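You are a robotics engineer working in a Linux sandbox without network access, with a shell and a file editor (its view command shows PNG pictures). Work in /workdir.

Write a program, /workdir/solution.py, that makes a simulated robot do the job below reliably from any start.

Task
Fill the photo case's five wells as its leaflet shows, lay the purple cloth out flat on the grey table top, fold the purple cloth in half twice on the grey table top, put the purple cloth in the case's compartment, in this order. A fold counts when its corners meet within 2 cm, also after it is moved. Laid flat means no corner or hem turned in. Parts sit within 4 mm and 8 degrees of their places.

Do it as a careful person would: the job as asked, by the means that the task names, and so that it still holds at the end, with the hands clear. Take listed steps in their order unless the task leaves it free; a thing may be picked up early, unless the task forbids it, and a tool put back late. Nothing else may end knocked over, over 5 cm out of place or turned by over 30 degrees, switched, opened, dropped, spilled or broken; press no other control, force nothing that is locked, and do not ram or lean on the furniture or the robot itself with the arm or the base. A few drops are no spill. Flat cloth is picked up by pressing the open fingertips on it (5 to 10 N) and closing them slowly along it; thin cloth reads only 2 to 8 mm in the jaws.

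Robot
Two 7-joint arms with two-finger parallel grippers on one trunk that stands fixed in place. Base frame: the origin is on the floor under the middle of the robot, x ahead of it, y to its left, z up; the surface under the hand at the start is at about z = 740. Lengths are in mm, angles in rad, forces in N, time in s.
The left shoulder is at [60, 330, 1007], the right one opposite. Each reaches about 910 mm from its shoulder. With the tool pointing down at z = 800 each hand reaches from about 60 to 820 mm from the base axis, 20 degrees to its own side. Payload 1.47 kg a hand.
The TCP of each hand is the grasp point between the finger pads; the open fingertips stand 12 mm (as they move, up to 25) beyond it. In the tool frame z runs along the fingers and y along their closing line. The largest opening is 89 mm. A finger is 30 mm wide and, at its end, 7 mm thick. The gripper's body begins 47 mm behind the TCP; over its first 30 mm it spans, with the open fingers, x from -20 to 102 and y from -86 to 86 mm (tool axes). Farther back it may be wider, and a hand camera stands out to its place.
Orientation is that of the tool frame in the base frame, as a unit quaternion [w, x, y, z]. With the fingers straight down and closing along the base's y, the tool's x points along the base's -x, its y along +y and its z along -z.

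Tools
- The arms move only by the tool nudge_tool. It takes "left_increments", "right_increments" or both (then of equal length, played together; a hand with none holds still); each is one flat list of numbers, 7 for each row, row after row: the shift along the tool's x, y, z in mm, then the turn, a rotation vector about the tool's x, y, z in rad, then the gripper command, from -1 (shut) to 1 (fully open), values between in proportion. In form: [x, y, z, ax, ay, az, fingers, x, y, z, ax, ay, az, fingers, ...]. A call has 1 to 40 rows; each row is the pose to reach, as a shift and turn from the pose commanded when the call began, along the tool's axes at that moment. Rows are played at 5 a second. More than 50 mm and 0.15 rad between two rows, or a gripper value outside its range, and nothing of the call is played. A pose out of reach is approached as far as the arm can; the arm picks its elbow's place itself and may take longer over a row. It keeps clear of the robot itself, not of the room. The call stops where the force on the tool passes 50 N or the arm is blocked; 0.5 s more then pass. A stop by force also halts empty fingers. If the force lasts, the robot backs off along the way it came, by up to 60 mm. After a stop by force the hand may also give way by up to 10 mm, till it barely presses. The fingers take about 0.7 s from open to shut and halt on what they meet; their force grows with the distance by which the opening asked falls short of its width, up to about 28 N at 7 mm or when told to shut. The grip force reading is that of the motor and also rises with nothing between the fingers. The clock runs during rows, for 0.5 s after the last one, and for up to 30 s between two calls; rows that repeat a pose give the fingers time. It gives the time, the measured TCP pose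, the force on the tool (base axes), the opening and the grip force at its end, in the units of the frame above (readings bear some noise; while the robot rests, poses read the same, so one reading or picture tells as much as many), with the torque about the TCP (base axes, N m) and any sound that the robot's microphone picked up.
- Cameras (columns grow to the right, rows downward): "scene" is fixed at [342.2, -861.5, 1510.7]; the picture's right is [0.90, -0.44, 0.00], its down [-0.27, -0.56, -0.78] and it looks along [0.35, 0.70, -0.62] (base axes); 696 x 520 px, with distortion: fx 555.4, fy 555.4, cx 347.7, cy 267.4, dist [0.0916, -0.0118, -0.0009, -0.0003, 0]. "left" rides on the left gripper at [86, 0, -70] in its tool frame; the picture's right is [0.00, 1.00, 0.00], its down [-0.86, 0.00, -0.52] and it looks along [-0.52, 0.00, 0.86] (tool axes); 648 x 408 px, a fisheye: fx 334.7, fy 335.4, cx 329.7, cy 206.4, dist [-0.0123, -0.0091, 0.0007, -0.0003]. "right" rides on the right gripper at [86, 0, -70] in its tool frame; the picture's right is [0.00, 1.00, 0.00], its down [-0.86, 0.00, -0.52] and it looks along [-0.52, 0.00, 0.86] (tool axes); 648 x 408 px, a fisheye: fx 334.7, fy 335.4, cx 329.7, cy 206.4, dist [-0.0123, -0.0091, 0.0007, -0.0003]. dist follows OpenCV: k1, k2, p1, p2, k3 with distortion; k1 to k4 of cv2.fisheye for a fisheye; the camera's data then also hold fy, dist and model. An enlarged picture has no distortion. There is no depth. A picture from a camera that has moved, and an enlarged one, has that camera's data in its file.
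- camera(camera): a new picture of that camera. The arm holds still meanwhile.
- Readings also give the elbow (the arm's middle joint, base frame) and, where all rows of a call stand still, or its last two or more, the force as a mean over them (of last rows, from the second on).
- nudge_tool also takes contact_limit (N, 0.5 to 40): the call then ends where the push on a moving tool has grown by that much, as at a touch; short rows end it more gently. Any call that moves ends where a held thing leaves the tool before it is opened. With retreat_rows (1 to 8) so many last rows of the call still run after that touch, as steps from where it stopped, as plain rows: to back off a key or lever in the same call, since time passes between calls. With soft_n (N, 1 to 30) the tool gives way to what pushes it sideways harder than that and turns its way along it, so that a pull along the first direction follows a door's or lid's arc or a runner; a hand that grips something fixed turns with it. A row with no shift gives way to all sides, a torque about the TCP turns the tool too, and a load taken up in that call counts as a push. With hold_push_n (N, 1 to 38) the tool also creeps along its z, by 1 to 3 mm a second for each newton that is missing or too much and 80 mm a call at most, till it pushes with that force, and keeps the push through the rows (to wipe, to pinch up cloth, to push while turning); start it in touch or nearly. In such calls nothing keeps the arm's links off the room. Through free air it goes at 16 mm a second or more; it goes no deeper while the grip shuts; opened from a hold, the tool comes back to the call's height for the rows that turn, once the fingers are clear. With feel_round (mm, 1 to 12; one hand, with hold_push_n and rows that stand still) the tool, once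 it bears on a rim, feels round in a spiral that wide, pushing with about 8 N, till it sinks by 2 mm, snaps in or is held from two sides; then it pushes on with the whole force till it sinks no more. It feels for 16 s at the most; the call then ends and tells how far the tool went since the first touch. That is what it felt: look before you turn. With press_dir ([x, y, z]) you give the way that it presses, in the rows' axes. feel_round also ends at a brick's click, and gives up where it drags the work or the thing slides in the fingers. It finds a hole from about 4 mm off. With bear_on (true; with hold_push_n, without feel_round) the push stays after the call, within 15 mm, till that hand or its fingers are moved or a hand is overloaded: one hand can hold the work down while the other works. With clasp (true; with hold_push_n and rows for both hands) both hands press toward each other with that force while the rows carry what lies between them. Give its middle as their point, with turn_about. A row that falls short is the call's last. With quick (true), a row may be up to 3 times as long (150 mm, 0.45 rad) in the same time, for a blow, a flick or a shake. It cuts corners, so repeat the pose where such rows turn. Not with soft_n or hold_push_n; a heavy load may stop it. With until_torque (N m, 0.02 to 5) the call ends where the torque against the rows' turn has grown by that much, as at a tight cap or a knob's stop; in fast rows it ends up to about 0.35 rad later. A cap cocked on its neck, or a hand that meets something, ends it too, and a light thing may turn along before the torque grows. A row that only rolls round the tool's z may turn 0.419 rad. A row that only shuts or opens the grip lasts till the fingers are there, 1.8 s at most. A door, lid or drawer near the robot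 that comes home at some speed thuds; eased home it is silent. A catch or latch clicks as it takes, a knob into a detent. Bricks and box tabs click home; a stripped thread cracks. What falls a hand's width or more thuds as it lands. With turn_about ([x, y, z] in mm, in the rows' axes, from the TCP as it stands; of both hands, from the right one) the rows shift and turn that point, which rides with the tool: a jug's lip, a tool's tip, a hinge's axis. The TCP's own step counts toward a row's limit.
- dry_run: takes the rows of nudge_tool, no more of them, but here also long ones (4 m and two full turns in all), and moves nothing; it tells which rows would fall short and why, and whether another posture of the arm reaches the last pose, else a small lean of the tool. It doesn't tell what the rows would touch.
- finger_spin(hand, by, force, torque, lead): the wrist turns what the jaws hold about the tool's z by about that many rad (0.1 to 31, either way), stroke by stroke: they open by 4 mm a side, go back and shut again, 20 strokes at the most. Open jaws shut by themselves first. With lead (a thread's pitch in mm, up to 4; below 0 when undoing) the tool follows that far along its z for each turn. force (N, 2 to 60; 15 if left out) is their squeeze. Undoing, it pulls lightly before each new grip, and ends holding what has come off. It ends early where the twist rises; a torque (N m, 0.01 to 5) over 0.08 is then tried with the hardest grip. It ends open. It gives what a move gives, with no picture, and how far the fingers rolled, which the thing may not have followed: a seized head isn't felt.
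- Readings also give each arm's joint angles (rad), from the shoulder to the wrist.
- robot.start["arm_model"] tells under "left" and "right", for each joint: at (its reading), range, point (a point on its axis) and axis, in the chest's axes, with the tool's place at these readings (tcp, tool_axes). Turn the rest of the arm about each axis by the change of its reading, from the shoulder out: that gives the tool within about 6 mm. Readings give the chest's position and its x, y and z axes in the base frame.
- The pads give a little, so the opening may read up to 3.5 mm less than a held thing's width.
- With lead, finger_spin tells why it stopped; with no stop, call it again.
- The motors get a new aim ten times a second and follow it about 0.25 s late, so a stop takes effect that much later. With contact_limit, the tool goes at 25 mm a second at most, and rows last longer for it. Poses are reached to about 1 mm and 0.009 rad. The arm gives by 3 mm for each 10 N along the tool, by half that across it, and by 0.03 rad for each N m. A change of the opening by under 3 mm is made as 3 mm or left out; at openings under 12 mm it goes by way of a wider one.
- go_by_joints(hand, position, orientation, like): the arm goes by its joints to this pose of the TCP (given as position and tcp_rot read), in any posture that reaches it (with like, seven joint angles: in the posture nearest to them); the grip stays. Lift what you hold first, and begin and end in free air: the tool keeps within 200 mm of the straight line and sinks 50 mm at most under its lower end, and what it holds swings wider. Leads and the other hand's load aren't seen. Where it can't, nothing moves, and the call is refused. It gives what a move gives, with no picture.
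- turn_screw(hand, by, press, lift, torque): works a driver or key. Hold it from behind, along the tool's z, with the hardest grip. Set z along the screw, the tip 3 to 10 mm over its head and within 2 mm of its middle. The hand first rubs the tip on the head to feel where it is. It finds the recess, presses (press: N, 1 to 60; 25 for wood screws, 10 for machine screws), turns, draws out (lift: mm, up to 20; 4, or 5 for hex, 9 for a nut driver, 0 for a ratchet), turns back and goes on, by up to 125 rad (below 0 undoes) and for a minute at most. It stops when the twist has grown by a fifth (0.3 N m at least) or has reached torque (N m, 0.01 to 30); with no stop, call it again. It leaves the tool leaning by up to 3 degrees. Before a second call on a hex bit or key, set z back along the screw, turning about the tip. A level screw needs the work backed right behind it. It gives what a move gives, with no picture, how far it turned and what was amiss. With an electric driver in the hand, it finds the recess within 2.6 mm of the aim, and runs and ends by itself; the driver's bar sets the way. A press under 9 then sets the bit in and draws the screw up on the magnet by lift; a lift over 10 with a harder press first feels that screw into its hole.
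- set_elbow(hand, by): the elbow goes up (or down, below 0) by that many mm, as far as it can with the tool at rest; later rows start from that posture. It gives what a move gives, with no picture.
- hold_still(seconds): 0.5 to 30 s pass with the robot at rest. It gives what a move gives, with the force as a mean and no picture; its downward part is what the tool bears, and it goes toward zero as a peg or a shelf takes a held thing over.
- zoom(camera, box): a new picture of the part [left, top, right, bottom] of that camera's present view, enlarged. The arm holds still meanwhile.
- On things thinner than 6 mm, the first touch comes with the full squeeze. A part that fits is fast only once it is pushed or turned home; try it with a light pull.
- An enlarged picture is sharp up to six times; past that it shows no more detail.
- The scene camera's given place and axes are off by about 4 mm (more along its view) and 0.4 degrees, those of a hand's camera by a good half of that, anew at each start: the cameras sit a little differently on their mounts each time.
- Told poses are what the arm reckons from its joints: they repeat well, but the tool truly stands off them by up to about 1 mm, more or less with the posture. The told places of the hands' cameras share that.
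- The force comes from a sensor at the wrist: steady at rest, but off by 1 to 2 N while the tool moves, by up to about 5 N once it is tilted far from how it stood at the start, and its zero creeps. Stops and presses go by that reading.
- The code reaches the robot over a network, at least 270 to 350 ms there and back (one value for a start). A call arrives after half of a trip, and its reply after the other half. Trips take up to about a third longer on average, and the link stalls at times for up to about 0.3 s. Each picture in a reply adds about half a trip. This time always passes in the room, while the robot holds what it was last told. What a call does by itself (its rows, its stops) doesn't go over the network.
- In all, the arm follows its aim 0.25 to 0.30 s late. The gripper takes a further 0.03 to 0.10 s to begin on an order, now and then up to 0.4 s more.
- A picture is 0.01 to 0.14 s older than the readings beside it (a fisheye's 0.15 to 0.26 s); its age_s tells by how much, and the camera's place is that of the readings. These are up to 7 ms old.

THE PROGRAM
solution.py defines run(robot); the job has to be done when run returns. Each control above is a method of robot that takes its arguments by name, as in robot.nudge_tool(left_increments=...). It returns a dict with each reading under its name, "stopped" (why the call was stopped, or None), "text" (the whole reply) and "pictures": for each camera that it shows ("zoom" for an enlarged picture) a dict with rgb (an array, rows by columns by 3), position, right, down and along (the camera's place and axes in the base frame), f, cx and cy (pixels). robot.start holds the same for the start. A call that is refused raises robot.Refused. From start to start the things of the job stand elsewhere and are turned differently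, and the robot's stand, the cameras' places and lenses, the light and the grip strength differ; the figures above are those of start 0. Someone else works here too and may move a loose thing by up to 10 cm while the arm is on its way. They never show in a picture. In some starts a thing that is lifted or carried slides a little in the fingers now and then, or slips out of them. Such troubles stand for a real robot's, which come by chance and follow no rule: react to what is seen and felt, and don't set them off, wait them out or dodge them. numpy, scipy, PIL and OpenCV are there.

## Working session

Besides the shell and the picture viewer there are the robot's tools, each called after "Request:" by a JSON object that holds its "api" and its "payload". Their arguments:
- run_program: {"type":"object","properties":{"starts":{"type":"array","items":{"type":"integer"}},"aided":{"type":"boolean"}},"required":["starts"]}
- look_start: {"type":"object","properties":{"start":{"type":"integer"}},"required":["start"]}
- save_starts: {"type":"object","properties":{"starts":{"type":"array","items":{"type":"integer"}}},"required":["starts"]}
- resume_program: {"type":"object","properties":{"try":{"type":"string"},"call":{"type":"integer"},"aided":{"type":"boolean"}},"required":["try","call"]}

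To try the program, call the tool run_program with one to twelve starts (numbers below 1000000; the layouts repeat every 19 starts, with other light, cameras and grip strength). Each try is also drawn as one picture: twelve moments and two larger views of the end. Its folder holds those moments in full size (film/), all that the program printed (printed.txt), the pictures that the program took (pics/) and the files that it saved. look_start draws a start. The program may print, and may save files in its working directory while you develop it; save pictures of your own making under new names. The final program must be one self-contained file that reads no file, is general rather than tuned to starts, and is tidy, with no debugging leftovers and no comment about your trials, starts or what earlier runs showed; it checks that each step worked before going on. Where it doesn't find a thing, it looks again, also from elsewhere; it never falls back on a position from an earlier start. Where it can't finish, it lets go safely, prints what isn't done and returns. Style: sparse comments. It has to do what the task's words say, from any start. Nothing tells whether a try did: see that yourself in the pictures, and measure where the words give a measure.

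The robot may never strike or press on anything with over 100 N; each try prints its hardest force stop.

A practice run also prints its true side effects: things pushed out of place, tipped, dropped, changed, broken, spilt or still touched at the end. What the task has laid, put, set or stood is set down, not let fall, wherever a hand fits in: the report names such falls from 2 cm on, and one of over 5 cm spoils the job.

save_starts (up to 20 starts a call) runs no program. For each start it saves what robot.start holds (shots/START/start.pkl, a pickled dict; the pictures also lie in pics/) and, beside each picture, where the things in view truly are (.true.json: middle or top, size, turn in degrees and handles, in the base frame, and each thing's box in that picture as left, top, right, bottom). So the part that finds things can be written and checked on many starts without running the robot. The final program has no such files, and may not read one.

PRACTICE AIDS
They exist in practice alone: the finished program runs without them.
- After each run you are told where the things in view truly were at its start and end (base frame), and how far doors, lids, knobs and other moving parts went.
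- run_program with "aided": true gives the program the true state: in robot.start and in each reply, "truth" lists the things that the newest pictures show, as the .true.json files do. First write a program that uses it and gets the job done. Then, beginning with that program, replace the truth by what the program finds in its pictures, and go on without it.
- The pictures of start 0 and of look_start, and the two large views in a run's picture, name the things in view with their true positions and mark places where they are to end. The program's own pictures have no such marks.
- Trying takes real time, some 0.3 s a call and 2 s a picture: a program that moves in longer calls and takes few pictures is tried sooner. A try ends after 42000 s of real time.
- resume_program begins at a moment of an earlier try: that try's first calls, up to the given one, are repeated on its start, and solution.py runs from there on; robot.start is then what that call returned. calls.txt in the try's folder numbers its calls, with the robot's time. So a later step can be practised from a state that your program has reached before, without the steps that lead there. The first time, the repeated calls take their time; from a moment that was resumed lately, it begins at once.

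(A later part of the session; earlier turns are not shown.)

```bash
cd /workdir && wc -l src/*.py && cat src/ORDER && cat src/cloth.py
```

```text
   257 src/base.py
   474 src/cloth.py
   163 src/clothplan.py
   127 src/clothsee.py
   103 src/main.py
   243 src/motion.py
   263 src/parts.py
   165 src/partsee.py
   144 src/room.py
   216 src/roomsee.py
  2155 total
base motion roomsee partsee room parts clothsee clothplan cloth main


# ---------------------------------------------------------------- handling the cloth

PINCH_FORCE = 8.0
THIN_RIDGE, THICK_RIDGE = 2.45, 3.0
SLANT = 40
SURVEY_PITCH = 26
STROKED_DIAGONAL = 498.0


def holds_cloth(hand):
    return 0.6 < hand.width < 22


def above(route, height, opening=None):
    return {hand: [(poses[0][0] + height * UP, poses[0][1], opening)] for hand, poses in route.items()}


def anywhere(centres, _):
    return excess(np.linalg.norm(centres - [480, 150], axis=-1), 150)


class Folder:
    W2 = 48

    def __init__(self, robot, room):
        self.robot, self.room, self.planner = robot, room, Planner(robot, room)
        self.chance = np.random.default_rng(0)
        self.ahead = 0.0
        self.last_held = []

    # ---- looking

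    def survey(self, z=TABLE_Z + 2, yaw=180):
        robot, room = self.robot, self.room
        for _ in range(5):
            hand, aim = robot.left if room.cloth[1] > 0 else robot.right, at(room.cloth, TABLE_Z)
            robot.rearrange({hand: (*hand.vantage(aim, 500, yaw, -SURVEY_PITCH, SURVEY_PITCH), MAX_OPENING)})
            wide = robot.look(hand)
            heap = find_heap([wide], room.table)
            if heap is None:
                room.survey()
                continue
            room.cloth = (heap.min(0) + heap.max(0)) / 2
            if norm(room.cloth - aim[:2]) < 80:
                radius = np.abs(at(heap - room.cloth, 0) @ wide.axes[:, :2]).max() + 35
                shape = Silhouette(robot.zoom(hand, at(room.cloth, TABLE_Z), radius), room.cloth, z)
                if shape.share < 0.03:
                    continue
                say("survey", shape.centre, shape.share * 100, [(t.corner.round().tolist(), round(t.flaw, 1)) for t in shape.tips], [round(length_of(e)) for e in shape.edges])
                Spy.me.cloth()
                room.check_case(wide)
                return shape
        raise GiveUp("the cloth was not found")

    def calibrate(self, shape):
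        """Learn how the left camera sits, from a second picture of the flat cloth with the hand turned round."""
        hand, first = self.robot.left, shape.view
        other = self.survey(yaw=20)
        slides = turn([0, 1, 0], -SURVEY_PITCH)[:, :2]
        shift = slides @ np.linalg.lstsq(((first.tool[1] - other.view.tool[1]) @ slides)[:2], other.centre - shape.centre, rcond=None)[0]
        say("  left mount", shift)
        if norm(shift) < 9:
            hand.mount[:3] += shift
            other.view.remount(hand.mount)
        return Silhouette(other.view, other.centre, other.z)

    # ---- moving

    def approach(self, goals, shape):
        """Bring the hands over the cloth; with a shape, True only if it still lies so."""
        robot, first = self.robot, next(iter(goals))
        for hand in goals:
            robot.untangle(hand)
        return robot.rearrange(goals) and (shape is None or shape.matches(robot.look(first), first.pos))

    def touch(self, grasp, route, shape):
        """Set the fingertips on the cloth at the route's start."""
        if self.approach({hand: path[0] for hand, path in above(route, HOVER, grasp.opening).items()}, shape):
            self.robot.follow(above(route, -2), speed=25, settle=0, contact_limit=5)
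            if all(hand.pos[2] < route[hand][0][0][2] + 18 for hand in route):
                return True
            self.release(grasp.hands, grasp.opening)
        return False

    def gather(self, hands, opening, pinning=(), least=0):
        """Press the open fingertips on the cloth and close them along it, but for those that only pin it."""
        openings = [opening] * 3 + [*np.arange(opening - 8, max(least + 2, 14), -8), least, least]
        self.robot.play({hand: [(hand.pos, hand.rot, opening if hand in pinning else width) for width in openings] for hand in hands},
                        hold_push_n=PINCH_FORCE)

    def bite(self, hand, opening):
        self.gather([hand], opening)

    def pinch(self, grasp, route, shape=None, double=False):
        """Pinch the cloth up and try the hold. Raising the crease first makes both layers arch at the open edge."""
        robot, opening = self.robot, grasp.opening
        if self.touch(grasp, route, shape):
            self.gather(route, opening, grasp.hands[:double])
            if double:
                edge, crease = grasp.hands
                robot.move(crease, crease.pos + 35 * UP + 4 * unit(edge.pos - crease.pos), speed=60)
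                self.bite(edge, opening)
            say("  pinched", [hand.width for hand in route])
            Spy.me.cloth()
            if all(map(holds_cloth, route)) and robot.follow(above(route, 35 if double else 18), speed=90) and all(map(holds_cloth, route)):
                say("  lifted", [hand.width for hand in route])
                if not double or grasp.hands[0].width > THIN_RIDGE:
                    return True
            self.unpinch(grasp, route, double)
        return False

    def unpinch(self, grasp, route, smooth):
        self.robot.follow(above(route, 3), speed=25, settle=0, contact_limit=5)
        if smooth:
            self.robot.play({hand: [(hand.pos, hand.rot, width) for width in grasp.opening * ramp(np.arange(10), 3, 8)] for hand in route},
                            hold_push_n=PINCH_FORCE)
        self.release(grasp.hands, grasp.opening)

    def scoop(self, grasp, route, shape):
        """Slip the lower of the slanted fingers under the raised crease and shut the upper one on it."""
        robot = self.robot

        def poses(lead, back=0):
            return {hand: [(position + (grasp.opening - 4) / 2 * upper_side(rot) + at(lead * heading(grasp.ahead), 0) - back * rot[:, 2],
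                            rot, grasp.opening)] for hand, ((position, rot, _), *_) in route.items()}

        if self.approach({hand: path[0] for hand, path in poses(6, HOVER).items()}, shape):
            robot.follow(poses(6), speed=25, settle=0, contact_limit=5)
            if all(hand.pos[2] < path[0][0][2] + 8 for hand, path in poses(6).items()):
                robot.follow(poses(0), speed=25, settle=0)
                robot.grip(route, 16, rows=4, settle=0)
                robot.grip(route, 0, settle=2)
                say("  scooped", [hand.width for hand in route])
                if all(map(holds_cloth, route)):
                    return True
            self.release(grasp.hands, grasp.opening)
        return False

    def release(self, hands, opening):
        robot = self.robot
        robot.grip(hands, opening, rows=2, settle=0)
        robot.follow({hand: [(hand.pos - 25 * hand.rot[:, 2] + height * UP, None, None) for height in (0, HOVER - 25)]
                      for hand in hands}, speed=120, settle=0)
        for hand in hands:
            self.shed(hand)

    def shed(self, hand):
        """If the cloth clings to an open finger, rub it off on the table."""
        robot = self.robot
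        for force in (6, 9, 12):
            if not clings(robot.look(hand, bare=True), hand):
                return
            say("  snag", hand.side)
            robot.move(hand, rot=tool_axes(hand.yaw()), opening=14)
            robot.move(hand, at(hand.pos, TABLE_Z + 20), speed=25, contact_limit=4)
            robot.grip([hand], 75, rows=6, hold_push_n=force)
            robot.move(hand, hand.pos + 90 * UP, speed=120)

    def carry(self, route, first, last):
        arrived = self.robot.follow({hand: poses[first:last] for hand, poses in route.items()}, speed=150)
        say("  w", [hand.width for hand in route])
        Spy.me.cloth()
        return all(holds_cloth(hand) and (arrived or norm(hand.pos - poses[last - 1][0]) < 25) for hand, poses in route.items())

    def lay(self, route, first, opening):
        """Follow the route to its end on the table and let go."""
        if all(map(holds_cloth, route)) and self.carry(route, first, -1):
            self.robot.follow({hand: poses[-1:] for hand, poses in route.items()}, speed=25, contact_limit=6)
            self.last_held = [(hand.fingertips()[:2], hand.width > THICK_RIDGE) for hand in route]
            self.release(list(route), opening)
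        else:
            self.put_down()

    def way_down(self, hands, sheet):
        """A route that lays the cloth which those hands hold now, or None."""
        tips = [hand.fingertips() for hand in hands]
        line = bearing(tips[0] - tips[1]) if len(hands) == 2 else hands[0].yaw()
        grasps = []
        for ahead in [self.ahead] if len(hands) == 2 else line + np.arange(0, 360, 90):
            flips = [90 * round(wrap(hand.yaw() - ahead) / 90) for hand in hands]
            grasps.append((0, Grasp(ahead, 30, hands, [(tip, ahead) for tip in tips], flips)))

        def frames(grasp, end, goal):
            return sheet.carry(grasp, grasp.middle, grasp.ahead, end, goal, sheet.span - 8) + sheet.lay(grasp, end, goal)

        way = self.planner.best_way(grasps, sheet, anywhere, frames, holding=True)
        if way:
            self.room.cloth = way[1] - sheet.hang / 2 * heading(way[2])
        return way and way[3]

    def put_down(self):
        """Lay the cloth on the table with one hand, if any still holds it."""
        robot = self.robot
        hand, idle = sorted(robot.hands, key=holds_cloth, reverse=True)
        robot.grip([idle] if holds_cloth(hand) else robot.hands, 50)
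        lift = [(at(hand.pos, max(hand.pos[2], TABLE_Z + 200)), None, None)]
        robot.follow({hand: 2 * lift, idle: [(at(idle.pos, max(idle.pos[2], TABLE_Z + 200)), None, None), idle.rest()]})
        if holds_cloth(hand):
            route = self.way_down([hand], Sheet(0, 380, 0, 12))
            if route and self.carry(route, 0, -1):
                robot.follow({hand: route[hand][-1:]}, speed=25, contact_limit=6)
            elif holds_cloth(hand):
                robot.move(hand, at(hand.pos, TABLE_Z + 45), speed=25, contact_limit=4)
            self.last_held = []
            self.release([hand], 44)

    # ---- laying it flat

    def corner_spot(self, tip, side, inset=18):
        """Where to pinch a tip across the edge before it (0) or after it (1), and the direction to close in."""
        along = tip.sides[side]
        inward = left_of(along) * (1 if side else -1)
        reach = 30 if tip.notch else np.clip(8 + (inset + 25) / np.tan(np.radians(tip.angle + 0.1)), 20, 60)
        return tip.corner + reach * along + inset * inward, bearing(-inward)

    def hems(self, shape):
        """Pairs of pinches (place, closing direction) that may hold one hem, each with a doubt that is near 0 for a whole, plain one."""
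        frills = np.maximum(shape.bends(6), 0)
        for pair in permutations(shape.tips, 2):
            first, second = pair
            length = norm(first.corner - second.corner)
            again = [thick for tip in pair for xy, thick in self.last_held if norm(tip.xy - xy) < 60]
            doubt = (shape.share < 0.8) * (0.35 * len(again) + sum(again) + 1.7 * (len(again) > 1))
            spots = [self.corner_spot(first, 1), self.corner_spot(second, 0)]
            yield (doubt + max((length - CLOTH_SIDE - 8) / 10, (CLOTH_SIDE - 10 - length) / 55, 0) + 0.35 * (first.flaw + second.flaw)
                   + min(shape.bulge(*pair) / 12, 5) + 1.8 * sum(shape.roughness(xy) for xy, _ in spots)), spots
            if shape.share < 0.3 and not (first.notch or second.notch):
                # In a heap the folds make smooth outlines, and a gathered hem a frilly one.
                arc = shape.between(*pair)
                yield (doubt + 3.5 - frills[arc].mean() / 6 + abs(2 * len(arc) - 0.58 * CLOTH_SIDE) / 70 + (first.angle + second.angle) / 100
                       + shape.bulge(*pair) / 80), [(tip.inside, facing([first.xy, second.xy])) for tip in pair]

    def spread(self, shape, whim, over):
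        """Take the two tips likeliest to be the ends of a hem, pull them taut and draw the cloth over the table, if `over` on its other face."""
        robot, grasps, sure = self.robot, [], set()
        for doubt, spots in self.hems(shape):
            if norm(spots[0][0] - spots[1][0]) > 80 and min(shape.depth(xy) for xy, _ in spots) > 6:
                ways = self.planner.grasps(bearing(spots[1][0] - spots[0][0]) - 90 + 180 * over, 50,
                                           [(xy, closing + 180 * over) for xy, closing in spots])
                sure.update(ways if doubt < 0.8 and shape.share > 0.75 else [])
                cost = 2 * doubt + whim * self.chance.random()
                grasps += [(cost, grasp) for grasp in ways]
        sheet = Sheet(CLOTH_SIDE - 42, 300, 100, 18, SLANT if over else -SLANT)

        def frames(grasp, end, goal):
            middle, span = grasp.middle + (60 if over else -60) * heading(grasp.ahead), grasp.span - 6
            return [grasp.start, grasp.frame(middle, grasp.ahead, 140, span),
                    *sheet.carry(grasp, middle, grasp.ahead, end, goal, span), *sheet.lay(grasp, end, goal)]

        way = self.planner.best_way(sorted(grasps, key=lambda item: item[0])[:120], sheet, anywhere, frames)
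        if way is None:
            return False
        say("  neat", "OVER" if over else "same")
        grasp, end, self.ahead, route = way
        if not self.pinch(grasp, route):
            return True
        self.room.cloth = end - sheet.hang / 2 * heading(self.ahead)
        if self.carry(route, 1, -4) and grasp not in sure:
            apart = at(heading(self.ahead + 90), 0) * (470 - grasp.span) / 2
            robot.follow({hand: [(hand.pos + side * apart, None, None)] for hand, side in zip(grasp.hands, grasp.sides)},
                         speed=20, settle=0, contact_limit=3)
            span = norm(robot.left.fingertips() - robot.right.fingertips()) - 4
            say("  span", span, [hand.width for hand in route])
            Spy.me.cloth()
            if all(map(holds_cloth, route)):
                better = self.way_down(grasp.hands, Sheet(span, sheet.hang - 65 * ramp(span - sheet.span, 40, 130), 100, 18, sheet.slant))
                if better or span < sheet.span:
                    self.lay(better, 0, 50) if better else self.put_down()
                    return True
        self.lay(route, -4, 50)
        return True

    def draw_out(self, shape):
        """Take the cloth anywhere with one hand and lay it where there is room."""
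        spots = lattice(shape.centre - 200, shape.centre + 200, 20).reshape(-1, 2)
        for xy in self.chance.permutation(spots[shape.depth(spots) > 25]):
            ahead = self.chance.uniform(0, 360)
            for grasp in self.planner.grasps(ahead, 44, [(xy, ahead)]):
                steered = self.planner.steer(grasp, [grasp.start, grasp.frame(xy, ahead, 300)])
                if steered:
                    if self.pinch(grasp, steered[1]):
                        self.carry(steered[1], 1, 2)
                        self.put_down()
                    return
        raise GiveUp("the cloth cannot be reached")

    def is_flat(self, shape):
        return shape.share > 0.965 and shape.is_oblong((326, 350), (326, 350), 7, 11) and self.room.case.gap(shape.outline).min() > -3

    def flatten(self, shape, rounds=24):
        """Lay the cloth anew until it is flat. A corner that stroking does not open is tucked under, so the cloth is turned over."""
        best, stale, over = 0.0, 0, False
        for _ in range(rounds):
            best, stale = (shape.share, 0) if shape.share > best + 0.04 else (best, stale + 1)
            if stale >= 4 and shape.share < 0.7 or not (self.spread(shape, stale, over) or self.spread(shape, stale, not over)):
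                self.draw_out(shape)
                best = 0.0
            shape, reached = self.survey(), True
            if shape.share > 0.9 and (over or not self.is_flat(shape)):
                corners = [corner for corner in shape.edges[:, 0] if over or shape.depth(corner) < -8]
                say("IRON", [corner.round().tolist() for corner in corners], shape.depth(shape.edges[:, 0]))
                reached = all([self.iron(shape, corner) for corner in corners])
                shape = self.survey() if corners else shape
            if self.is_flat(shape):
                return shape
            tucked = reached and shape.depth(shape.edges[:, 0]).min() < -10
            over = shape.share > 0.85 and self.chance.random() < (0.8 if tucked else 0.15)
        raise GiveUp("the cloth would not lie flat")

    def stroke(self, first, last, closings, opening, swing=0):
        """The easiest grasp and route by which one hand goes from one point on the cloth to another, or None."""
        ways = [(*steered, grasp) for closing in closings for grasp in self.planner.grasps(closing, opening, [(first, closing)])
                if (steered := self.planner.steer(grasp, [grasp.start, grasp.frame(last, closing + swing, self.room.ground(last) - TABLE_Z)]))]
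        return min(ways, key=lambda way: way[0])[:0:-1] if ways else None

    def iron(self, shape, corner):
        """Sweep a raised corner outward, then press on both sides of its bend; False if it is out of reach."""
        robot, outward = self.robot, unit(corner - shape.centre)
        way = self.stroke(corner - 85 * outward, corner - 30 * outward, [bearing(outward)], 36)
        say("  iron", bool(way))
        if way:
            (hand, (first, last)), = way[1].items()
            if self.approach({hand: (first[0] + HOVER * UP, first[1], 36)}, None):
                robot.move(hand, first[0] + 3.5 * UP, speed=25, settle=0, contact_limit=4)
                robot.move(hand, last[0] + 3.5 * UP, last[1], speed=60, settle=0)
                robot.grip([hand], 36, rows=5, hold_push_n=6)
                robot.move(hand, hand.pos + HOVER * UP, speed=120, settle=0)
                Spy.me.cloth()
        return bool(way)

    def square_up(self, shape):
        """Where the weave is askew, stroke the cloth outward along its shorter diagonal; True if that was tried."""
        short, long = sorted((shape.edges[::2, 0], shape.edges[1::2, 0]), key=length_of)
        along = unit(short[1] - short[0])
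        say("  diagonals", length_of(short), length_of(long))
        ways = [(*steered, grasp) for closing in (bearing(along), bearing(along) + 90)
                for grasp in self.planner.grasps(bearing(along) - 90, 20, [(short[0] + 45 * along, closing), (short[1] - 45 * along, closing)])
                if (steered := self.planner.steer(grasp, [grasp.start]))]
        if length_of(long) - length_of(short) < 7 or not ways:
            return False
        _, route, grasp = min(ways, key=lambda way: way[0])
        if self.touch(grasp, route, shape):
            stroke = at(along, 0) * (STROKED_DIAGONAL - length_of(short)) / 2
            self.robot.play({hand: [(hand.pos + side * share * stroke, hand.rot, 20) for share in ramp(np.arange(10), 1, 8)]
                             for hand, side in zip(grasp.hands, grasp.sides)}, hold_push_n=PINCH_FORCE)
            Spy.me.cloth()
            self.release(grasp.hands, 20)
        return True

    # ---- folding

    def turning(self, centres, ahead):
        """For each free wall's inward heading: the degrees that cloth at those places must turn on its way in."""
        way = self.room.compartment().centre - centres
        course = np.degrees(np.arctan2(way[..., 1], way[..., 0]))
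        return {entry: np.abs(wrap(course - ahead)) + np.abs(wrap(entry - course))
                for entry in self.room.case.yaw + np.array([90, 180, 270])}

    def lure_strip(self, centres, goal):
        left, right = (np.linalg.norm(centres - hand.shoulder[:2], axis=-1) for hand in self.robot.hands)
        turning = np.min([list(self.turning(centres, goal + side).values()) for side in (90, -90)], axis=(0, 1))
        in_line = ramp(abs(wrap(2 * goal + 56)), 90, 50)
        return excess(right - 630 + 50 * in_line, 70) + excess(340 - left, 40) + excess(turning, 120)

    def lure_packet(self, centres, goal):
        right = np.linalg.norm(centres - self.robot.right.shoulder[:2], axis=-1)
        turning = np.min(list(self.turning(centres, goal).values()), axis=0)
        nose = self.room.case.gap(centres + 88 * heading(goal))
        return excess(turning, 30) + excess(right - 600, 200) + excess(62 - nose, 8) + excess(100 - nose, 50)

    def fold(self, shape, first):
        """Lift the cloth by the middles of two opposite edges, so that its halves hang together, and lay it down."""
        edges, grasps = shape.edges, []
        for pair in zip(edges[:2], edges[2:]):
            if length_of(pair[0]) > 250:
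                pair = sorted(pair, key=lambda edge: edge.mean(0) @ heading(self.ahead))
                spots = [shape.inside(edge, inset) for edge, inset in zip(pair, (22, 22) if first else (24, 20))]
                for ahead in bearing(spots[0] - spots[1]) + np.array([90, -90]):
                    grasps += self.planner.grasps(ahead, 46 if first else self.W2, [(xy, ahead) for xy in spots])
        sheet = Sheet(min([CLOTH_SIDE - 46] + [grasp.span for grasp in grasps]), 150, 95, 12, SLANT)
        return self.hang_and_lay(grasps, sheet, self.lure_strip if first else self.lure_packet,
                                 lambda grasp, route: self.pinch(grasp, route, shape, not first))

    def smooth_strip(self, shape):
        """Lift the once folded cloth by the ends of its crease and lay it down again."""
        crease = shape.edge_facing(self.ahead)
        spots = [(shape.inside(crease, 10, share), facing(crease)) for share in (0.12, 0.88)]
        sheet = Sheet(CLOTH_SIDE - 0.24 * length_of(crease), 150, 95, 12, SLANT, CLOTH_SIDE)
        return any(self.hang_and_lay(self.planner.grasps(facing(crease), 40, spots, slant), sheet, self.lure_strip,
                                     lambda grasp, route: self.scoop(grasp, route, shape)) for slant in (SLANT, 32))

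    def hang_and_lay(self, grasps, sheet, lure, take):
        """Take the cloth by the best of those grasps and lay it doubled; False if none is in reach."""
        def frames(grasp, end, goal):
            return [grasp.start, grasp.frame(grasp.middle, grasp.ahead, sheet.top, min(grasp.span, sheet.span - 2)),
                    *sheet.carry(grasp, grasp.middle, grasp.ahead, end, goal, sheet.span - 2), *sheet.lay(grasp, end, goal)]

        way = self.planner.best_way([(0, grasp) for grasp in grasps], sheet, lure, frames)
        if way and take(way[0], way[3]):
            _, end, self.ahead, route = way
            self.room.cloth = end - sheet.hang / 2 * heading(self.ahead)
            self.lay(route, 1, 32)
        return bool(way)

    def is_strip(self, shape):
        return shape.is_oblong((150, 180), (320, 358), 10, 22)

    def is_packet(self, shape):
        return shape.is_oblong((145, 184), (145, 184), 10, 22)

    # ---- putting it in the case

    def ways_in(self, grasp, centre):
        """Frames that draw the folded cloth low over a wall of the compartment, or else lift it in, with their costs."""
        room = self.room
        goal, hanging = room.compartment().centre, Sheet(0, 150, 30, 22, SLANT)
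        s = np.linspace(0.1, 1, 10)
        for entry, turning in self.turning(centre, grasp.ahead).items():
            # Dragged cloth follows like a trailer with its axle behind the middle.
            first, last = centre - 45 * heading(grasp.ahead), goal - 45 * heading(entry)
            pull = norm(last - first) / 3
            curve = BPoly(np.array([first, first + pull * heading(grasp.ahead), last - pull * heading(entry), last])[:, None], [0, 1])
            course = unit(curve(s, 1))
            track, tips = curve(s) + 45 * course, curve(s) + 116 * course
            heights = np.minimum(np.interp(np.linalg.norm(tips - tips[-1], axis=1), (0, 60, 170), (22, 58, 70)), 15 + 220 * s)
            yield (excess(turning, 45) + excess(80 - room.foam().gap(track).min(), 10),
                   [grasp.frame(xy, bearing(way), height, 0, SLANT) for xy, way, height in zip(tips, course, heights)])
            yield (5 + turning / 200, [grasp.frame(centre, grasp.ahead, 200),
                                       *hanging.carry(grasp, centre, grasp.ahead, tips[-1], entry, 0), *hanging.lay(grasp, tips[-1], entry)])

    def settle_in(self, shape):
        """Press on the folded cloth in the compartment and slide it square into the middle."""
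        goal = self.room.compartment()
        swing = np.mean([wrap(4 * (goal.yaw - facing(edge))) / 4 for edge in shape.edges])
        spot = shape.centre + 25 * unit(goal.centre - shape.centre)
        end = goal.centre + (turn(UP, swing) @ at(spot - shape.centre, 0))[:2]
        way = self.stroke(spot, end, goal.yaw + np.array([0, 45, 90, 135]), 60, swing)
        say("  settle", end - spot, swing, bool(way))
        if way and self.touch(*way, None):
            hand = way[0].hands[0]
            self.robot.play({hand: [(hand.pos + share * at(end - spot, 0), turn(UP, share * swing) @ hand.rot, 60)
                                    for share in ramp(np.arange(14), 3, 12)]}, hold_push_n=6)
            self.release([hand], 60)
        return bool(way)

    def stow(self, shape):
        room = self.room
        self.robot.rearrange({})
        room.look_for_case()
        if room.compartment().gap(shape.centre) < 0:
            return self.settle_in(shape)
        crease, ways = shape.edge_facing(self.ahead), []
        slant = SLANT if room.case.gap(crease.mean(0)) > 90 else 32
        for grasp in self.planner.grasps(facing(crease), 40, [(shape.inside(crease, 10), facing(crease))], slant):
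            for cost, frames in self.ways_in(grasp, shape.centre):
                steered = self.planner.steer(grasp, [grasp.start] + frames)
                if steered:
                    ways.append((cost + steered[0] + 0.5 * (grasp.hands[0] is self.robot.left), grasp, steered[1]))
        if not ways:
            return False
        cost, grasp, route = min(ways, key=lambda way: way[0])
        say("  stow", cost, grasp.hands[0].side, round(grasp.ahead), [p[0].round().tolist() for p in route[grasp.hands[0]][::5]], [round(angle_between(p[1][:, 2], -UP)) for p in route[grasp.hands[0]]])
        if self.scoop(grasp, route, shape):
            room.cloth = room.compartment().centre
            self.lay(route, 1, 32)
        return True

    def is_stowed(self, shape):
        self.robot.rearrange({})
        self.room.look_for_case()
        say("  inside", self.room.compartment().gap(shape.outline).max())
        return self.room.compartment().gap(shape.outline).max() < 3 and self.is_packet(shape)
```

```bash
cd /workdir && cat src/clothplan.py src/clothsee.py src/main.py
```

```text
# ---------------------------------------------------------------- planning the cloth's ways

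LEANS = np.array([(0, 90), *product((10, 20, 32, 45, 58), range(0, 360, 30))])
LEAN_AXES = np.array([turn(at(heading(way), 0), angle) @ tool_axes(0) for angle, way in LEANS])
BOTH_TIPS_LEVEL = (LEANS[:, 1] % 180 == 90) & (LEANS[:, 0] < 40)
HOVER = 70.0


def excess(value, scale):
    return (np.maximum(value, 0) / scale) ** 2


class Grasp:
    """One pinch, or two side by side, by which the cloth is drawn along the heading `ahead`."""

    def __init__(self, ahead, opening, hands, spots, flips, slant=0):
        self.ahead, self.opening, self.hands, self.flips = ahead, opening, hands, flips
        self.start = [(tip, closing + flip, slant * np.sign(flip)) for (tip, closing), flip in zip(spots, flips)]
        tips = np.array([tip[:2] for tip, _ in spots])
        self.middle, self.span = tips.mean(0), norm(tips[0] - tips[-1])
        self.sides = tuple(np.sign((tips - self.middle) @ heading(ahead + 90)))

    def frame(self, middle, ahead, height, span=0, slant=0):
        """Each hand's fingertip point, yaw and roll; with a slant the wrist leads and the fingertips trail."""
        return [(at(middle + side * span / 2 * heading(ahead + 90), TABLE_Z + height), ahead + flip, slant * np.sign(flip))
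                for side, flip in zip(self.sides, self.flips)]


class Sheet:
    """Cloth that hangs by `hang` from pinches `span` apart, and is laid by drawing it over the table."""

    def __init__(self, span, hang, run_up, end_height, slant=0, width=170):
        self.span, self.hang, self.run_up, self.end_height, self.slant = span, hang, run_up, end_height, slant
        self.run, self.top, self.width = hang + run_up, hang + 22, max(span + 42, width)

    def carry(self, grasp, middle, ahead, end, goal, span):
        swing = wrap(goal - ahead)
        steps = np.linspace(0, 1, int(abs(swing) / 25) + 2)[1:]
        return [grasp.frame(middle + s * (end - self.run * heading(goal) - middle), ahead + s * swing, self.top, span) for s in steps]

    def lay(self, grasp, end, goal):
        """A shallow glide first, so that the table sweeps the lower hem backward instead of tucking it under."""
        profile = ((self.run - 8, self.hang + 2, 4, 0), (self.hang - 10, self.hang - 26, 4, 0.3),
                   (36, 36, 1, 1), (0, self.end_height, 0, 1))
        return [grasp.frame(end - back * heading(goal), goal, height, self.span - slack, share * self.slant)
                for back, height, slack, share in profile]


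class Planner:
    def __init__(self, robot, room):
        self.robot, self.room = robot, room
        self.resting = {hand: Posture(hand, hand.rest()[0], tool_axes(180)).balls for hand in robot.hands}

    def grasps(self, ahead, opening, spots, slant=0):
        """Every way to give the spots (place, closing direction) to the hands."""
        spots = [(at(xy, self.room.ground(xy) + (7.5 if slant else 0)), closing) for xy, closing in spots]
        if max(self.room.table.gap(tip) for tip, _ in spots) > -8:
            return []
        return [Grasp(ahead, opening, hands, spots, flips, slant) for hands in permutations(self.robot.hands, len(spots))
                for flips in product((90, -90), repeat=len(spots))]

    def leans(self, hand, tip, yaw, roll, opening, before):
        """The cheapest postures that put the fingertips there and follow on from the one before."""
        rots = turn(UP, yaw) @ turn([1, 0, 0], roll) @ LEAN_AXES
        positions = tip + 14 * np.abs(rots[:, 2:, 0]) * UP - tip_length(opening) * rots[..., 2]
        stack = Posture(hand, positions, rots)
        good, costs = stack.ease > 0, excess(LEANS[:, 0], 65) + excess(0.15 - stack.ease, 0.4)
        if tip[2] < TABLE_Z + 30:
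            good &= hand.reaches(positions + HOVER * UP, rots) & (BOTH_TIPS_LEVEL | bool(before and roll))
            costs += LEANS[:, 0] / 40
        if before:
            good &= np.abs(stack.roll - before.roll) < 2.2
            costs += 2 * (1 - rots[..., 2] @ before.rot[:, 2])
        for k in sorted(np.flatnonzero(good), key=costs.__getitem__)[:24]:
            widths = (opening,) if before or roll else (opening, opening / 2, 0)
            if all(self.room.clearance(hand, positions[k] + 6 * UP, rots[k], width) > 4 for width in widths):
                yield costs[k], Posture(hand, positions[k], rots[k])

    def crossed(self, grasp, frame):
        first, second = (tip[:2] for tip, *_ in frame)
        return unit(first - second) @ left_of(unit(first + second)) * np.sign(grasp.hands[0].shoulder[1]) < -0.6

    def apart(self, grasp, pair):
        """Whether the arms stay clear of each other in those postures and, near the table, on the way up from them."""
        if len(pair) == 1:
            return all(ball_gap(pair[0][1].balls, balls) > 30 for hand, balls in self.resting.items() if hand not in grasp.hands)
        for rise in (0, HOVER) if pair[0][1].position[2] < TABLE_Z + 60 else (0,):
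            arms = [Posture(hand, posture.position + rise * UP, posture.rot).balls for hand, (_, posture) in zip(grasp.hands, pair)]
            if ball_gap(*arms) < 4:
                return False
        return True

    def steer(self, grasp, frames, holding=False):
        """The cost of passing the frames and each hand's poses on the way, or None."""
        total, route = 0.0, {hand: [] for hand in grasp.hands}
        postures = [Posture(hand, hand.pos, hand.rot) if holding else None for hand in grasp.hands]
        for frame in frames:
            if len(frame) == 2 and self.crossed(grasp, frame):
                return None
            for breadth in (1, 16):
                choices = [list(islice(self.leans(hand, *aim, 10 if aim[2] else 30 if before else grasp.opening, before), breadth))
                           for hand, aim, before in zip(grasp.hands, frame, postures)]
                ranked = sorted(product(*choices), key=lambda pair: sum(cost for cost, _ in pair))
                best = next((pair for pair in ranked if self.apart(grasp, pair)), None)
                if best:
                    break
            else:
                return None
            total, postures = total + sum(cost for cost, _ in best), [posture for _, posture in best]
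            for hand, posture in zip(grasp.hands, postures):
                route[hand].append((posture.position, posture.rot, None))
        return total, route

    def sites(self, sheet, grasp, lure):
        """For each heading, the best places for the pinches to end: (cost, middle, heading)."""
        room, found = self.room, []
        grid = lattice((230, -250), (860, 480), 5)[:, ::3].reshape(-1, 2)
        for goal in range(0, 360, 15):
            ahead, across = heading(goal), heading(goal + 90)
            if sum(side * across @ unit(hand.shoulder[:2]) for hand, side in zip(grasp.hands, grasp.sides)) < -0.8:
                continue
            lying, swept = (Box((16 - back) / 2 * ahead, goal, back + 16, sheet.width)
                            for back in (sheet.hang + 16, sheet.run))
            ends = grid[room.table.gap(grid[:, None] + lying.corners()).max(1) < 12]
            spare = [np.min([thing.gap(ends[:, None] + box.outline(4)).min(1) for thing in room.furniture()]
                            + [box.gap(np.vstack([room.case.corners(), room.case.centre]) - ends[:, None]).min(1)], axis=0) for box in (lying, swept)]
            costs = (excess(room.table.gap(ends[:, None] + lying.corners()).max(1) + 22, 18)
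                     + excess(32 - spare[0], 22) + excess(8 - spare[0], 4) + excess(15 - spare[1], 30)
                     + excess(room.table.gap(ends - sheet.run * ahead) + 20, 70)
                     + lure(ends + lying.centre, goal))
            for hand, side in zip(grasp.hands, grasp.sides):
                for back, reach, scale in ((0, 680, 70), (sheet.run, 700 - 0.3 * sheet.top, 140)):
                    distance = np.linalg.norm(ends + side * sheet.span / 2 * across - back * ahead - hand.shoulder[:2], axis=1)
                    costs += excess(distance - reach, scale) + excess(255 - distance, 40)
            for _ in range(2 if len(ends) else 0):
                best = costs.argmin()
                found.append((costs[best], ends[best], goal))
                costs[np.linalg.norm(ends - ends[best], axis=1) < 45] = np.inf
        return [site for site in found if site[0] < 40]

    def best_way(self, grasps, sheet, lure, frames, holding=False):
        """Of the grasps (cost, grasp) and all sites, the cheapest that the arms can do: (grasp, end, heading, route)."""
        sites, ranked = {}, []
        for cost, grasp in grasps:
            first = (0,) if holding else self.steer(grasp, [grasp.start])
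            if first:
                key = frozenset(zip(grasp.hands, grasp.sides))
                if key not in sites:
                    sites[key] = self.sites(sheet, grasp, lure)
                ranked += [(cost + first[0] + price + excess(abs(wrap(goal - grasp.ahead)), 90), grasp, end, goal)
                           for price, end, goal in sites[key]]
        best, solved = (np.inf, None), 0
        for cost, grasp, end, goal in sorted(ranked, key=lambda way: way[0])[:200]:
            if cost > best[0] or solved > 14:
                break
            steered = self.steer(grasp, frames(grasp, end, goal), holding)
            if steered:
                best, solved = min(best, (cost + steered[0], (grasp, end, goal, steered[1])), key=lambda way: way[0]), solved + 1
        if best[1]:  # dev
            say("  way", best[0], [(h.side[0], t.round().tolist()[:2], round(y)) for h, (t, y, _) in zip(best[1][0].hands, best[1][0].start)], round(best[1][0].ahead), "->", best[1][1], best[1][2], [[round(angle_between(p[1][:, 2], -UP)) for p in r] for r in best[1][3].values()])
        return best[1]


# ---------------------------------------------------------------- seeing the cloth

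CLOTH_SIDE = 340.0


def fit_line(points):
    middle = points.mean(0)
    return middle, np.linalg.svd(points - middle, full_matrices=False)[2][0]


def crossing(first, second):
    steps = np.linalg.lstsq(np.array([first[1], -second[1]]).T, second[0] - first[0], rcond=None)[0]
    return first[0] + steps[0] * first[1]


class Tip:
    """A bend in the cloth's outline, outward or as a notch; `flaw` is near 0 for a crisp corner."""

    def __init__(self, outline, index, notch):
        self.index, self.notch = index, notch
        around = np.take(outline, np.arange(index - 35, index + 36), axis=0, mode="wrap")
        lines = fit_line(around[:26]), fit_line(around[-26:])
        self.sides = [line[1] * np.sign(line[1] @ (line[0] - outline[index])) for line in lines]
        self.angle = angle_between(*self.sides)
        self.xy = around[27 + np.argmin(around[27:44] @ sum(self.sides))]
        self.inside = around[35] + 22 * unit(around.mean(0) - around[35])
        self.blunt = min(norm(crossing(*lines) - self.xy), 40.0)
        self.corner = crossing(*lines) if self.blunt < 12 else self.xy
        self.flaw = min(max(self.blunt - 4, 0) / 10 + max(abs(self.angle - 90) - 6, 0) / 15 + 4 * notch, 4)


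class Silhouette:
    """The cloth as seen from above, on the plane at height z; its outline runs counter-clockwise in 2 mm steps."""

    def __init__(self, view, middle, z):
        grid = lattice(middle - 340, middle + 340, 1)
        self.view, self.low, self.z = view, grid[0, 0], z
        purple = np.uint8(likeness(view.tone(at(grid, z)), "sheen") > 0.7)
        self.mask = np.uint8(ndimage.binary_fill_holes(largest_blob(cv2.morphologyEx(purple, cv2.MORPH_CLOSE, disc(3)))))
        self.share = self.mask.sum() / CLOTH_SIDE ** 2
        if self.share < 0.03:
            return
        self.centre = grid[self.mask > 0].mean(0)
        self.depths = cv2.distanceTransform(self.mask, cv2.DIST_L2, 5) - cv2.distanceTransform(1 - self.mask, cv2.DIST_L2, 5)
        contour = max(cv2.findContours(self.mask, cv2.RETR_EXTERNAL, cv2.CHAIN_APPROX_NONE)[0], key=len)
        contour = ndimage.gaussian_filter1d(contour[:, 0] + self.low, 1.0, axis=0, mode="wrap")
        length = np.r_[0, np.cumsum(np.linalg.norm(np.diff(contour, axis=0), axis=1))]
        self.outline = np.stack([np.interp(np.arange(length[-1], 0, -2.0), length, column) for column in contour.T], -1)
        bend = self.bends(20)
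        self.tips = [Tip(self.outline, i, sign < 0) for sign in (1, -1)
                     for i in np.flatnonzero((sign * bend == ndimage.maximum_filter1d(sign * bend, 41, mode="wrap")) & (sign * bend > 35))]

    def bends(self, steps):
        """The degrees by which the outline turns left at each of its points, between chords of that many steps."""
        back, ahead = self.outline - np.roll(self.outline, steps, 0), np.roll(self.outline, -steps, 0) - self.outline
        return np.degrees(np.arctan2(dot(left_of(back.T).T, ahead), dot(back, ahead)))

    def between(self, first, second):
        return np.arange(first.index, first.index + (second.index - first.index) % len(self.outline)) % len(self.outline)

    def roughness(self, xy):
        """How much the shading varies on the cloth round that point: near 0 on a smooth sheet, 1 or more on a bunch."""
        grid = lattice(xy - 28, xy + 28, 1)
        slope = ndimage.gaussian_gradient_magnitude(np.nan_to_num(self.view.tone(at(grid, self.z))[..., 2]), 1.2)
        inside = self.depth(grid) > 5
        return 4 * ramp(slope[inside], 0.008, 0.048).sum() / (inside.sum() + 1)

    def depth(self, points):
        """How far inside the outline the points lie."""
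        column, row = np.moveaxis(np.clip(np.round(np.asarray(points)[..., :2] - self.low).astype(int), 0, 679), -1, 0)
        return self.depths[row, column]

    def bulge(self, first, second):
        """How far the outline strays from the straight line on its way from one tip to the other."""
        arc = self.outline[self.between(first, second)]
        return np.abs((first.corner - arc) @ left_of(unit(second.corner - first.corner))).max()

    @cached_property
    def edges(self):
        """Start and end of the four straight sides that fit the outline, counter-clockwise."""
        corners = cv2.boxPoints(cv2.minAreaRect(np.float32(self.outline))).astype(float)
        for _ in range(2):
            marks = np.linspace(corners, np.roll(corners, -1, 0), 31, axis=1)[:, 3:-3]
            lines = [fit_line(side) for side in self.outline[np.linalg.norm(marks[:, :, None] - self.outline, axis=3).argmin(2)]]
            corners = np.array([crossing(lines[k - 1], lines[k]) for k in range(4)])
        return np.stack([corners, np.roll(corners, -1, 0)], 1)

    def is_oblong(self, short, long, waves, blunt):
        """Whether the sides' lengths lie in these ranges, with the outline and the corners that near to them."""
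        lengths = np.sort([length_of(edge) for edge in self.edges])
        depths = self.depth(np.linspace(self.edges[:, 0], self.edges[:, 1], 31))
        say("  oblong", lengths, np.abs(depths[4:-4]).max(), depths.max(), depths.min())
        return (short[0] < lengths[0] and lengths[1] < short[1] and long[0] < lengths[2] and lengths[3] < long[1]
                and max(depths.max(), -depths[4:-4].min()) < waves and depths.min() > -blunt)

    def inside(self, edge, inset, share=0.5):
        """The point that far in from an edge, at that share of its length."""
        along, foot = unit(edge[1] - edge[0]), edge[0] + share * (edge[1] - edge[0])
        return foot + (inset - self.depth(foot + np.outer(range(-25, 26, 5), along)).mean()) * left_of(along)

    def edge_facing(self, ahead):
        return min(self.edges, key=lambda edge: abs(wrap(facing(edge) - ahead)))

    def matches(self, view, xy):
        """Whether the picture still shows this outline round that point."""
        grid = lattice(xy[:2] - 130, xy[:2] + 130, 3)
        tone, depth = view.tone(at(grid, self.z)), self.depth(grid)
        telling = np.isfinite(tone[..., 0]) & (np.abs(depth) > 8) & (np.abs(depth) < 22)
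        wrong = ((likeness(tone, "purple") > 0.5) != (depth > 0)) & telling
        say("  match", wrong.sum(), telling.sum())
        return wrong.sum() <= 0.1 * telling.sum()


def clings(view, hand):
    """Whether cloth hides a good part of a finger pad."""
    pads = [hand.pos + skin([block + [[2], [-2]]], 4) @ hand.rot.T for block in finger_blocks(hand.width)[::4]]
    return any((likeness(view.tone(pad), "purple") > 0.7).mean() > 0.3 for pad in pads)


def length_of(edge):
    return norm(edge[1] - edge[0])


def facing(edge):
    return bearing(edge[1] - edge[0]) - 90


# ---------------------------------------------------------------- the job

STEPS = ["fill the wells", "lay the cloth flat", "fold the cloth", "fold the cloth again", "put the cloth in the compartment"]
CLOTH_TRIES = 4


class Job:
    def __init__(self, api):
        self.robot = Robot(api)
        self.room = Room(self.robot)
        self.packer, self.folder = Packer(self.robot, self.room), Folder(self.robot, self.room)
        self.done = 0

    def uncover_wells(self):
        robot, room = self.robot, self.room
        for yaw in (-70, -110, -70, -200, -290):
            robot.follow({robot.left: [robot.left.rest()]})
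            if room.measure_wells(yaw):
                return
            if room.heap.gap(room.foam().outline()).min() < 0:
                self.folder.draw_out(self.folder.survey())
            robot.rearrange({})
            room.survey()
        raise GiveUp("the wells were not found")

    def lay_flat(self, shape):
        folder = self.folder
        if not folder.is_flat(shape):
            shape = folder.flatten(shape)
        if not self.robot.left.mount.any():
            shape = folder.calibrate(shape)
        if folder.square_up(shape):
            shape = folder.survey()
        return shape if folder.is_flat(shape) else folder.flatten(shape)

    def fold_and_stow(self, shape):
        """Go on from the flat cloth for as long as each step is seen to have worked, or to have changed nothing."""
        folder = self.folder
        looks = {2: folder.is_flat, 3: folder.is_strip, 4: folder.is_packet, 5: folder.is_stowed}
        self.done = 2
        for _ in range(8):
            say("PHASE", STEPS[self.done])
            if not (folder.stow(shape) if self.done == 4 else folder.fold(shape, self.done == 2)):
                break
            shape = folder.survey(TABLE_Z + 4.5 * self.done - 4)
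            if looks[self.done + 1](shape):
                self.done += 1
            elif not looks[self.done](shape):
                break
            if self.done == len(STEPS):
                return shape
        self.done = 1
        return shape

    def work(self):
        robot, packer, folder = self.robot, self.packer, self.folder
        self.room.survey()
        self.uncover_wells()
        packer.fill(KINDS)
        self.done = 1
        say("PHASE", STEPS[self.done])
        packer.make_room()
        shape = self.fold_and_stow(self.lay_flat(folder.survey()))
        for _ in range(CLOTH_TRIES - 1):
            if self.done < len(STEPS):
                say("PHASE again")
                folder.draw_out(shape)
                shape = self.fold_and_stow(self.lay_flat(folder.survey()))
        if self.done < len(STEPS):
            raise GiveUp("the cloth would not fold neatly")
        say("PHASE check")
        robot.rearrange({})
        packer.fill(packer.unseated(KINDS))

    def withdraw(self):
        """Set down whatever is still held and take the hands clear."""
        robot = self.robot
        if any(map(holds_cloth, robot.hands)):
            self.folder.put_down()
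        for hand in robot.hands:
            if hand.width > hand.opening + 3:
                robot.move(hand, at(hand.pos, TABLE_Z + 25), speed=25, contact_limit=3)
                robot.grip([hand], hand.width + 14, rows=3)
                robot.move(hand, hand.pos + 100 * UP, speed=120)
        robot.rearrange({})


def run(robot):
    robot = Spy(robot)  # dev
    job = Job(robot)
    try:
        job.work()
        print("Done: the wells are filled and the cloth lies folded in the compartment.")
    except (GiveUp, robot.Refused) as trouble:
        print(f"Stopped: {trouble}. Not done: {', '.join(STEPS[job.done:] or STEPS[:1])}.")
        say("STOPPED", trouble)
    except Exception:  # dev
        say(__import__("traceback").format_exc())
    with suppress(GiveUp, robot.Refused):
        job.withdraw()
    say("END", job.done, Spy.me.state["t"])
```

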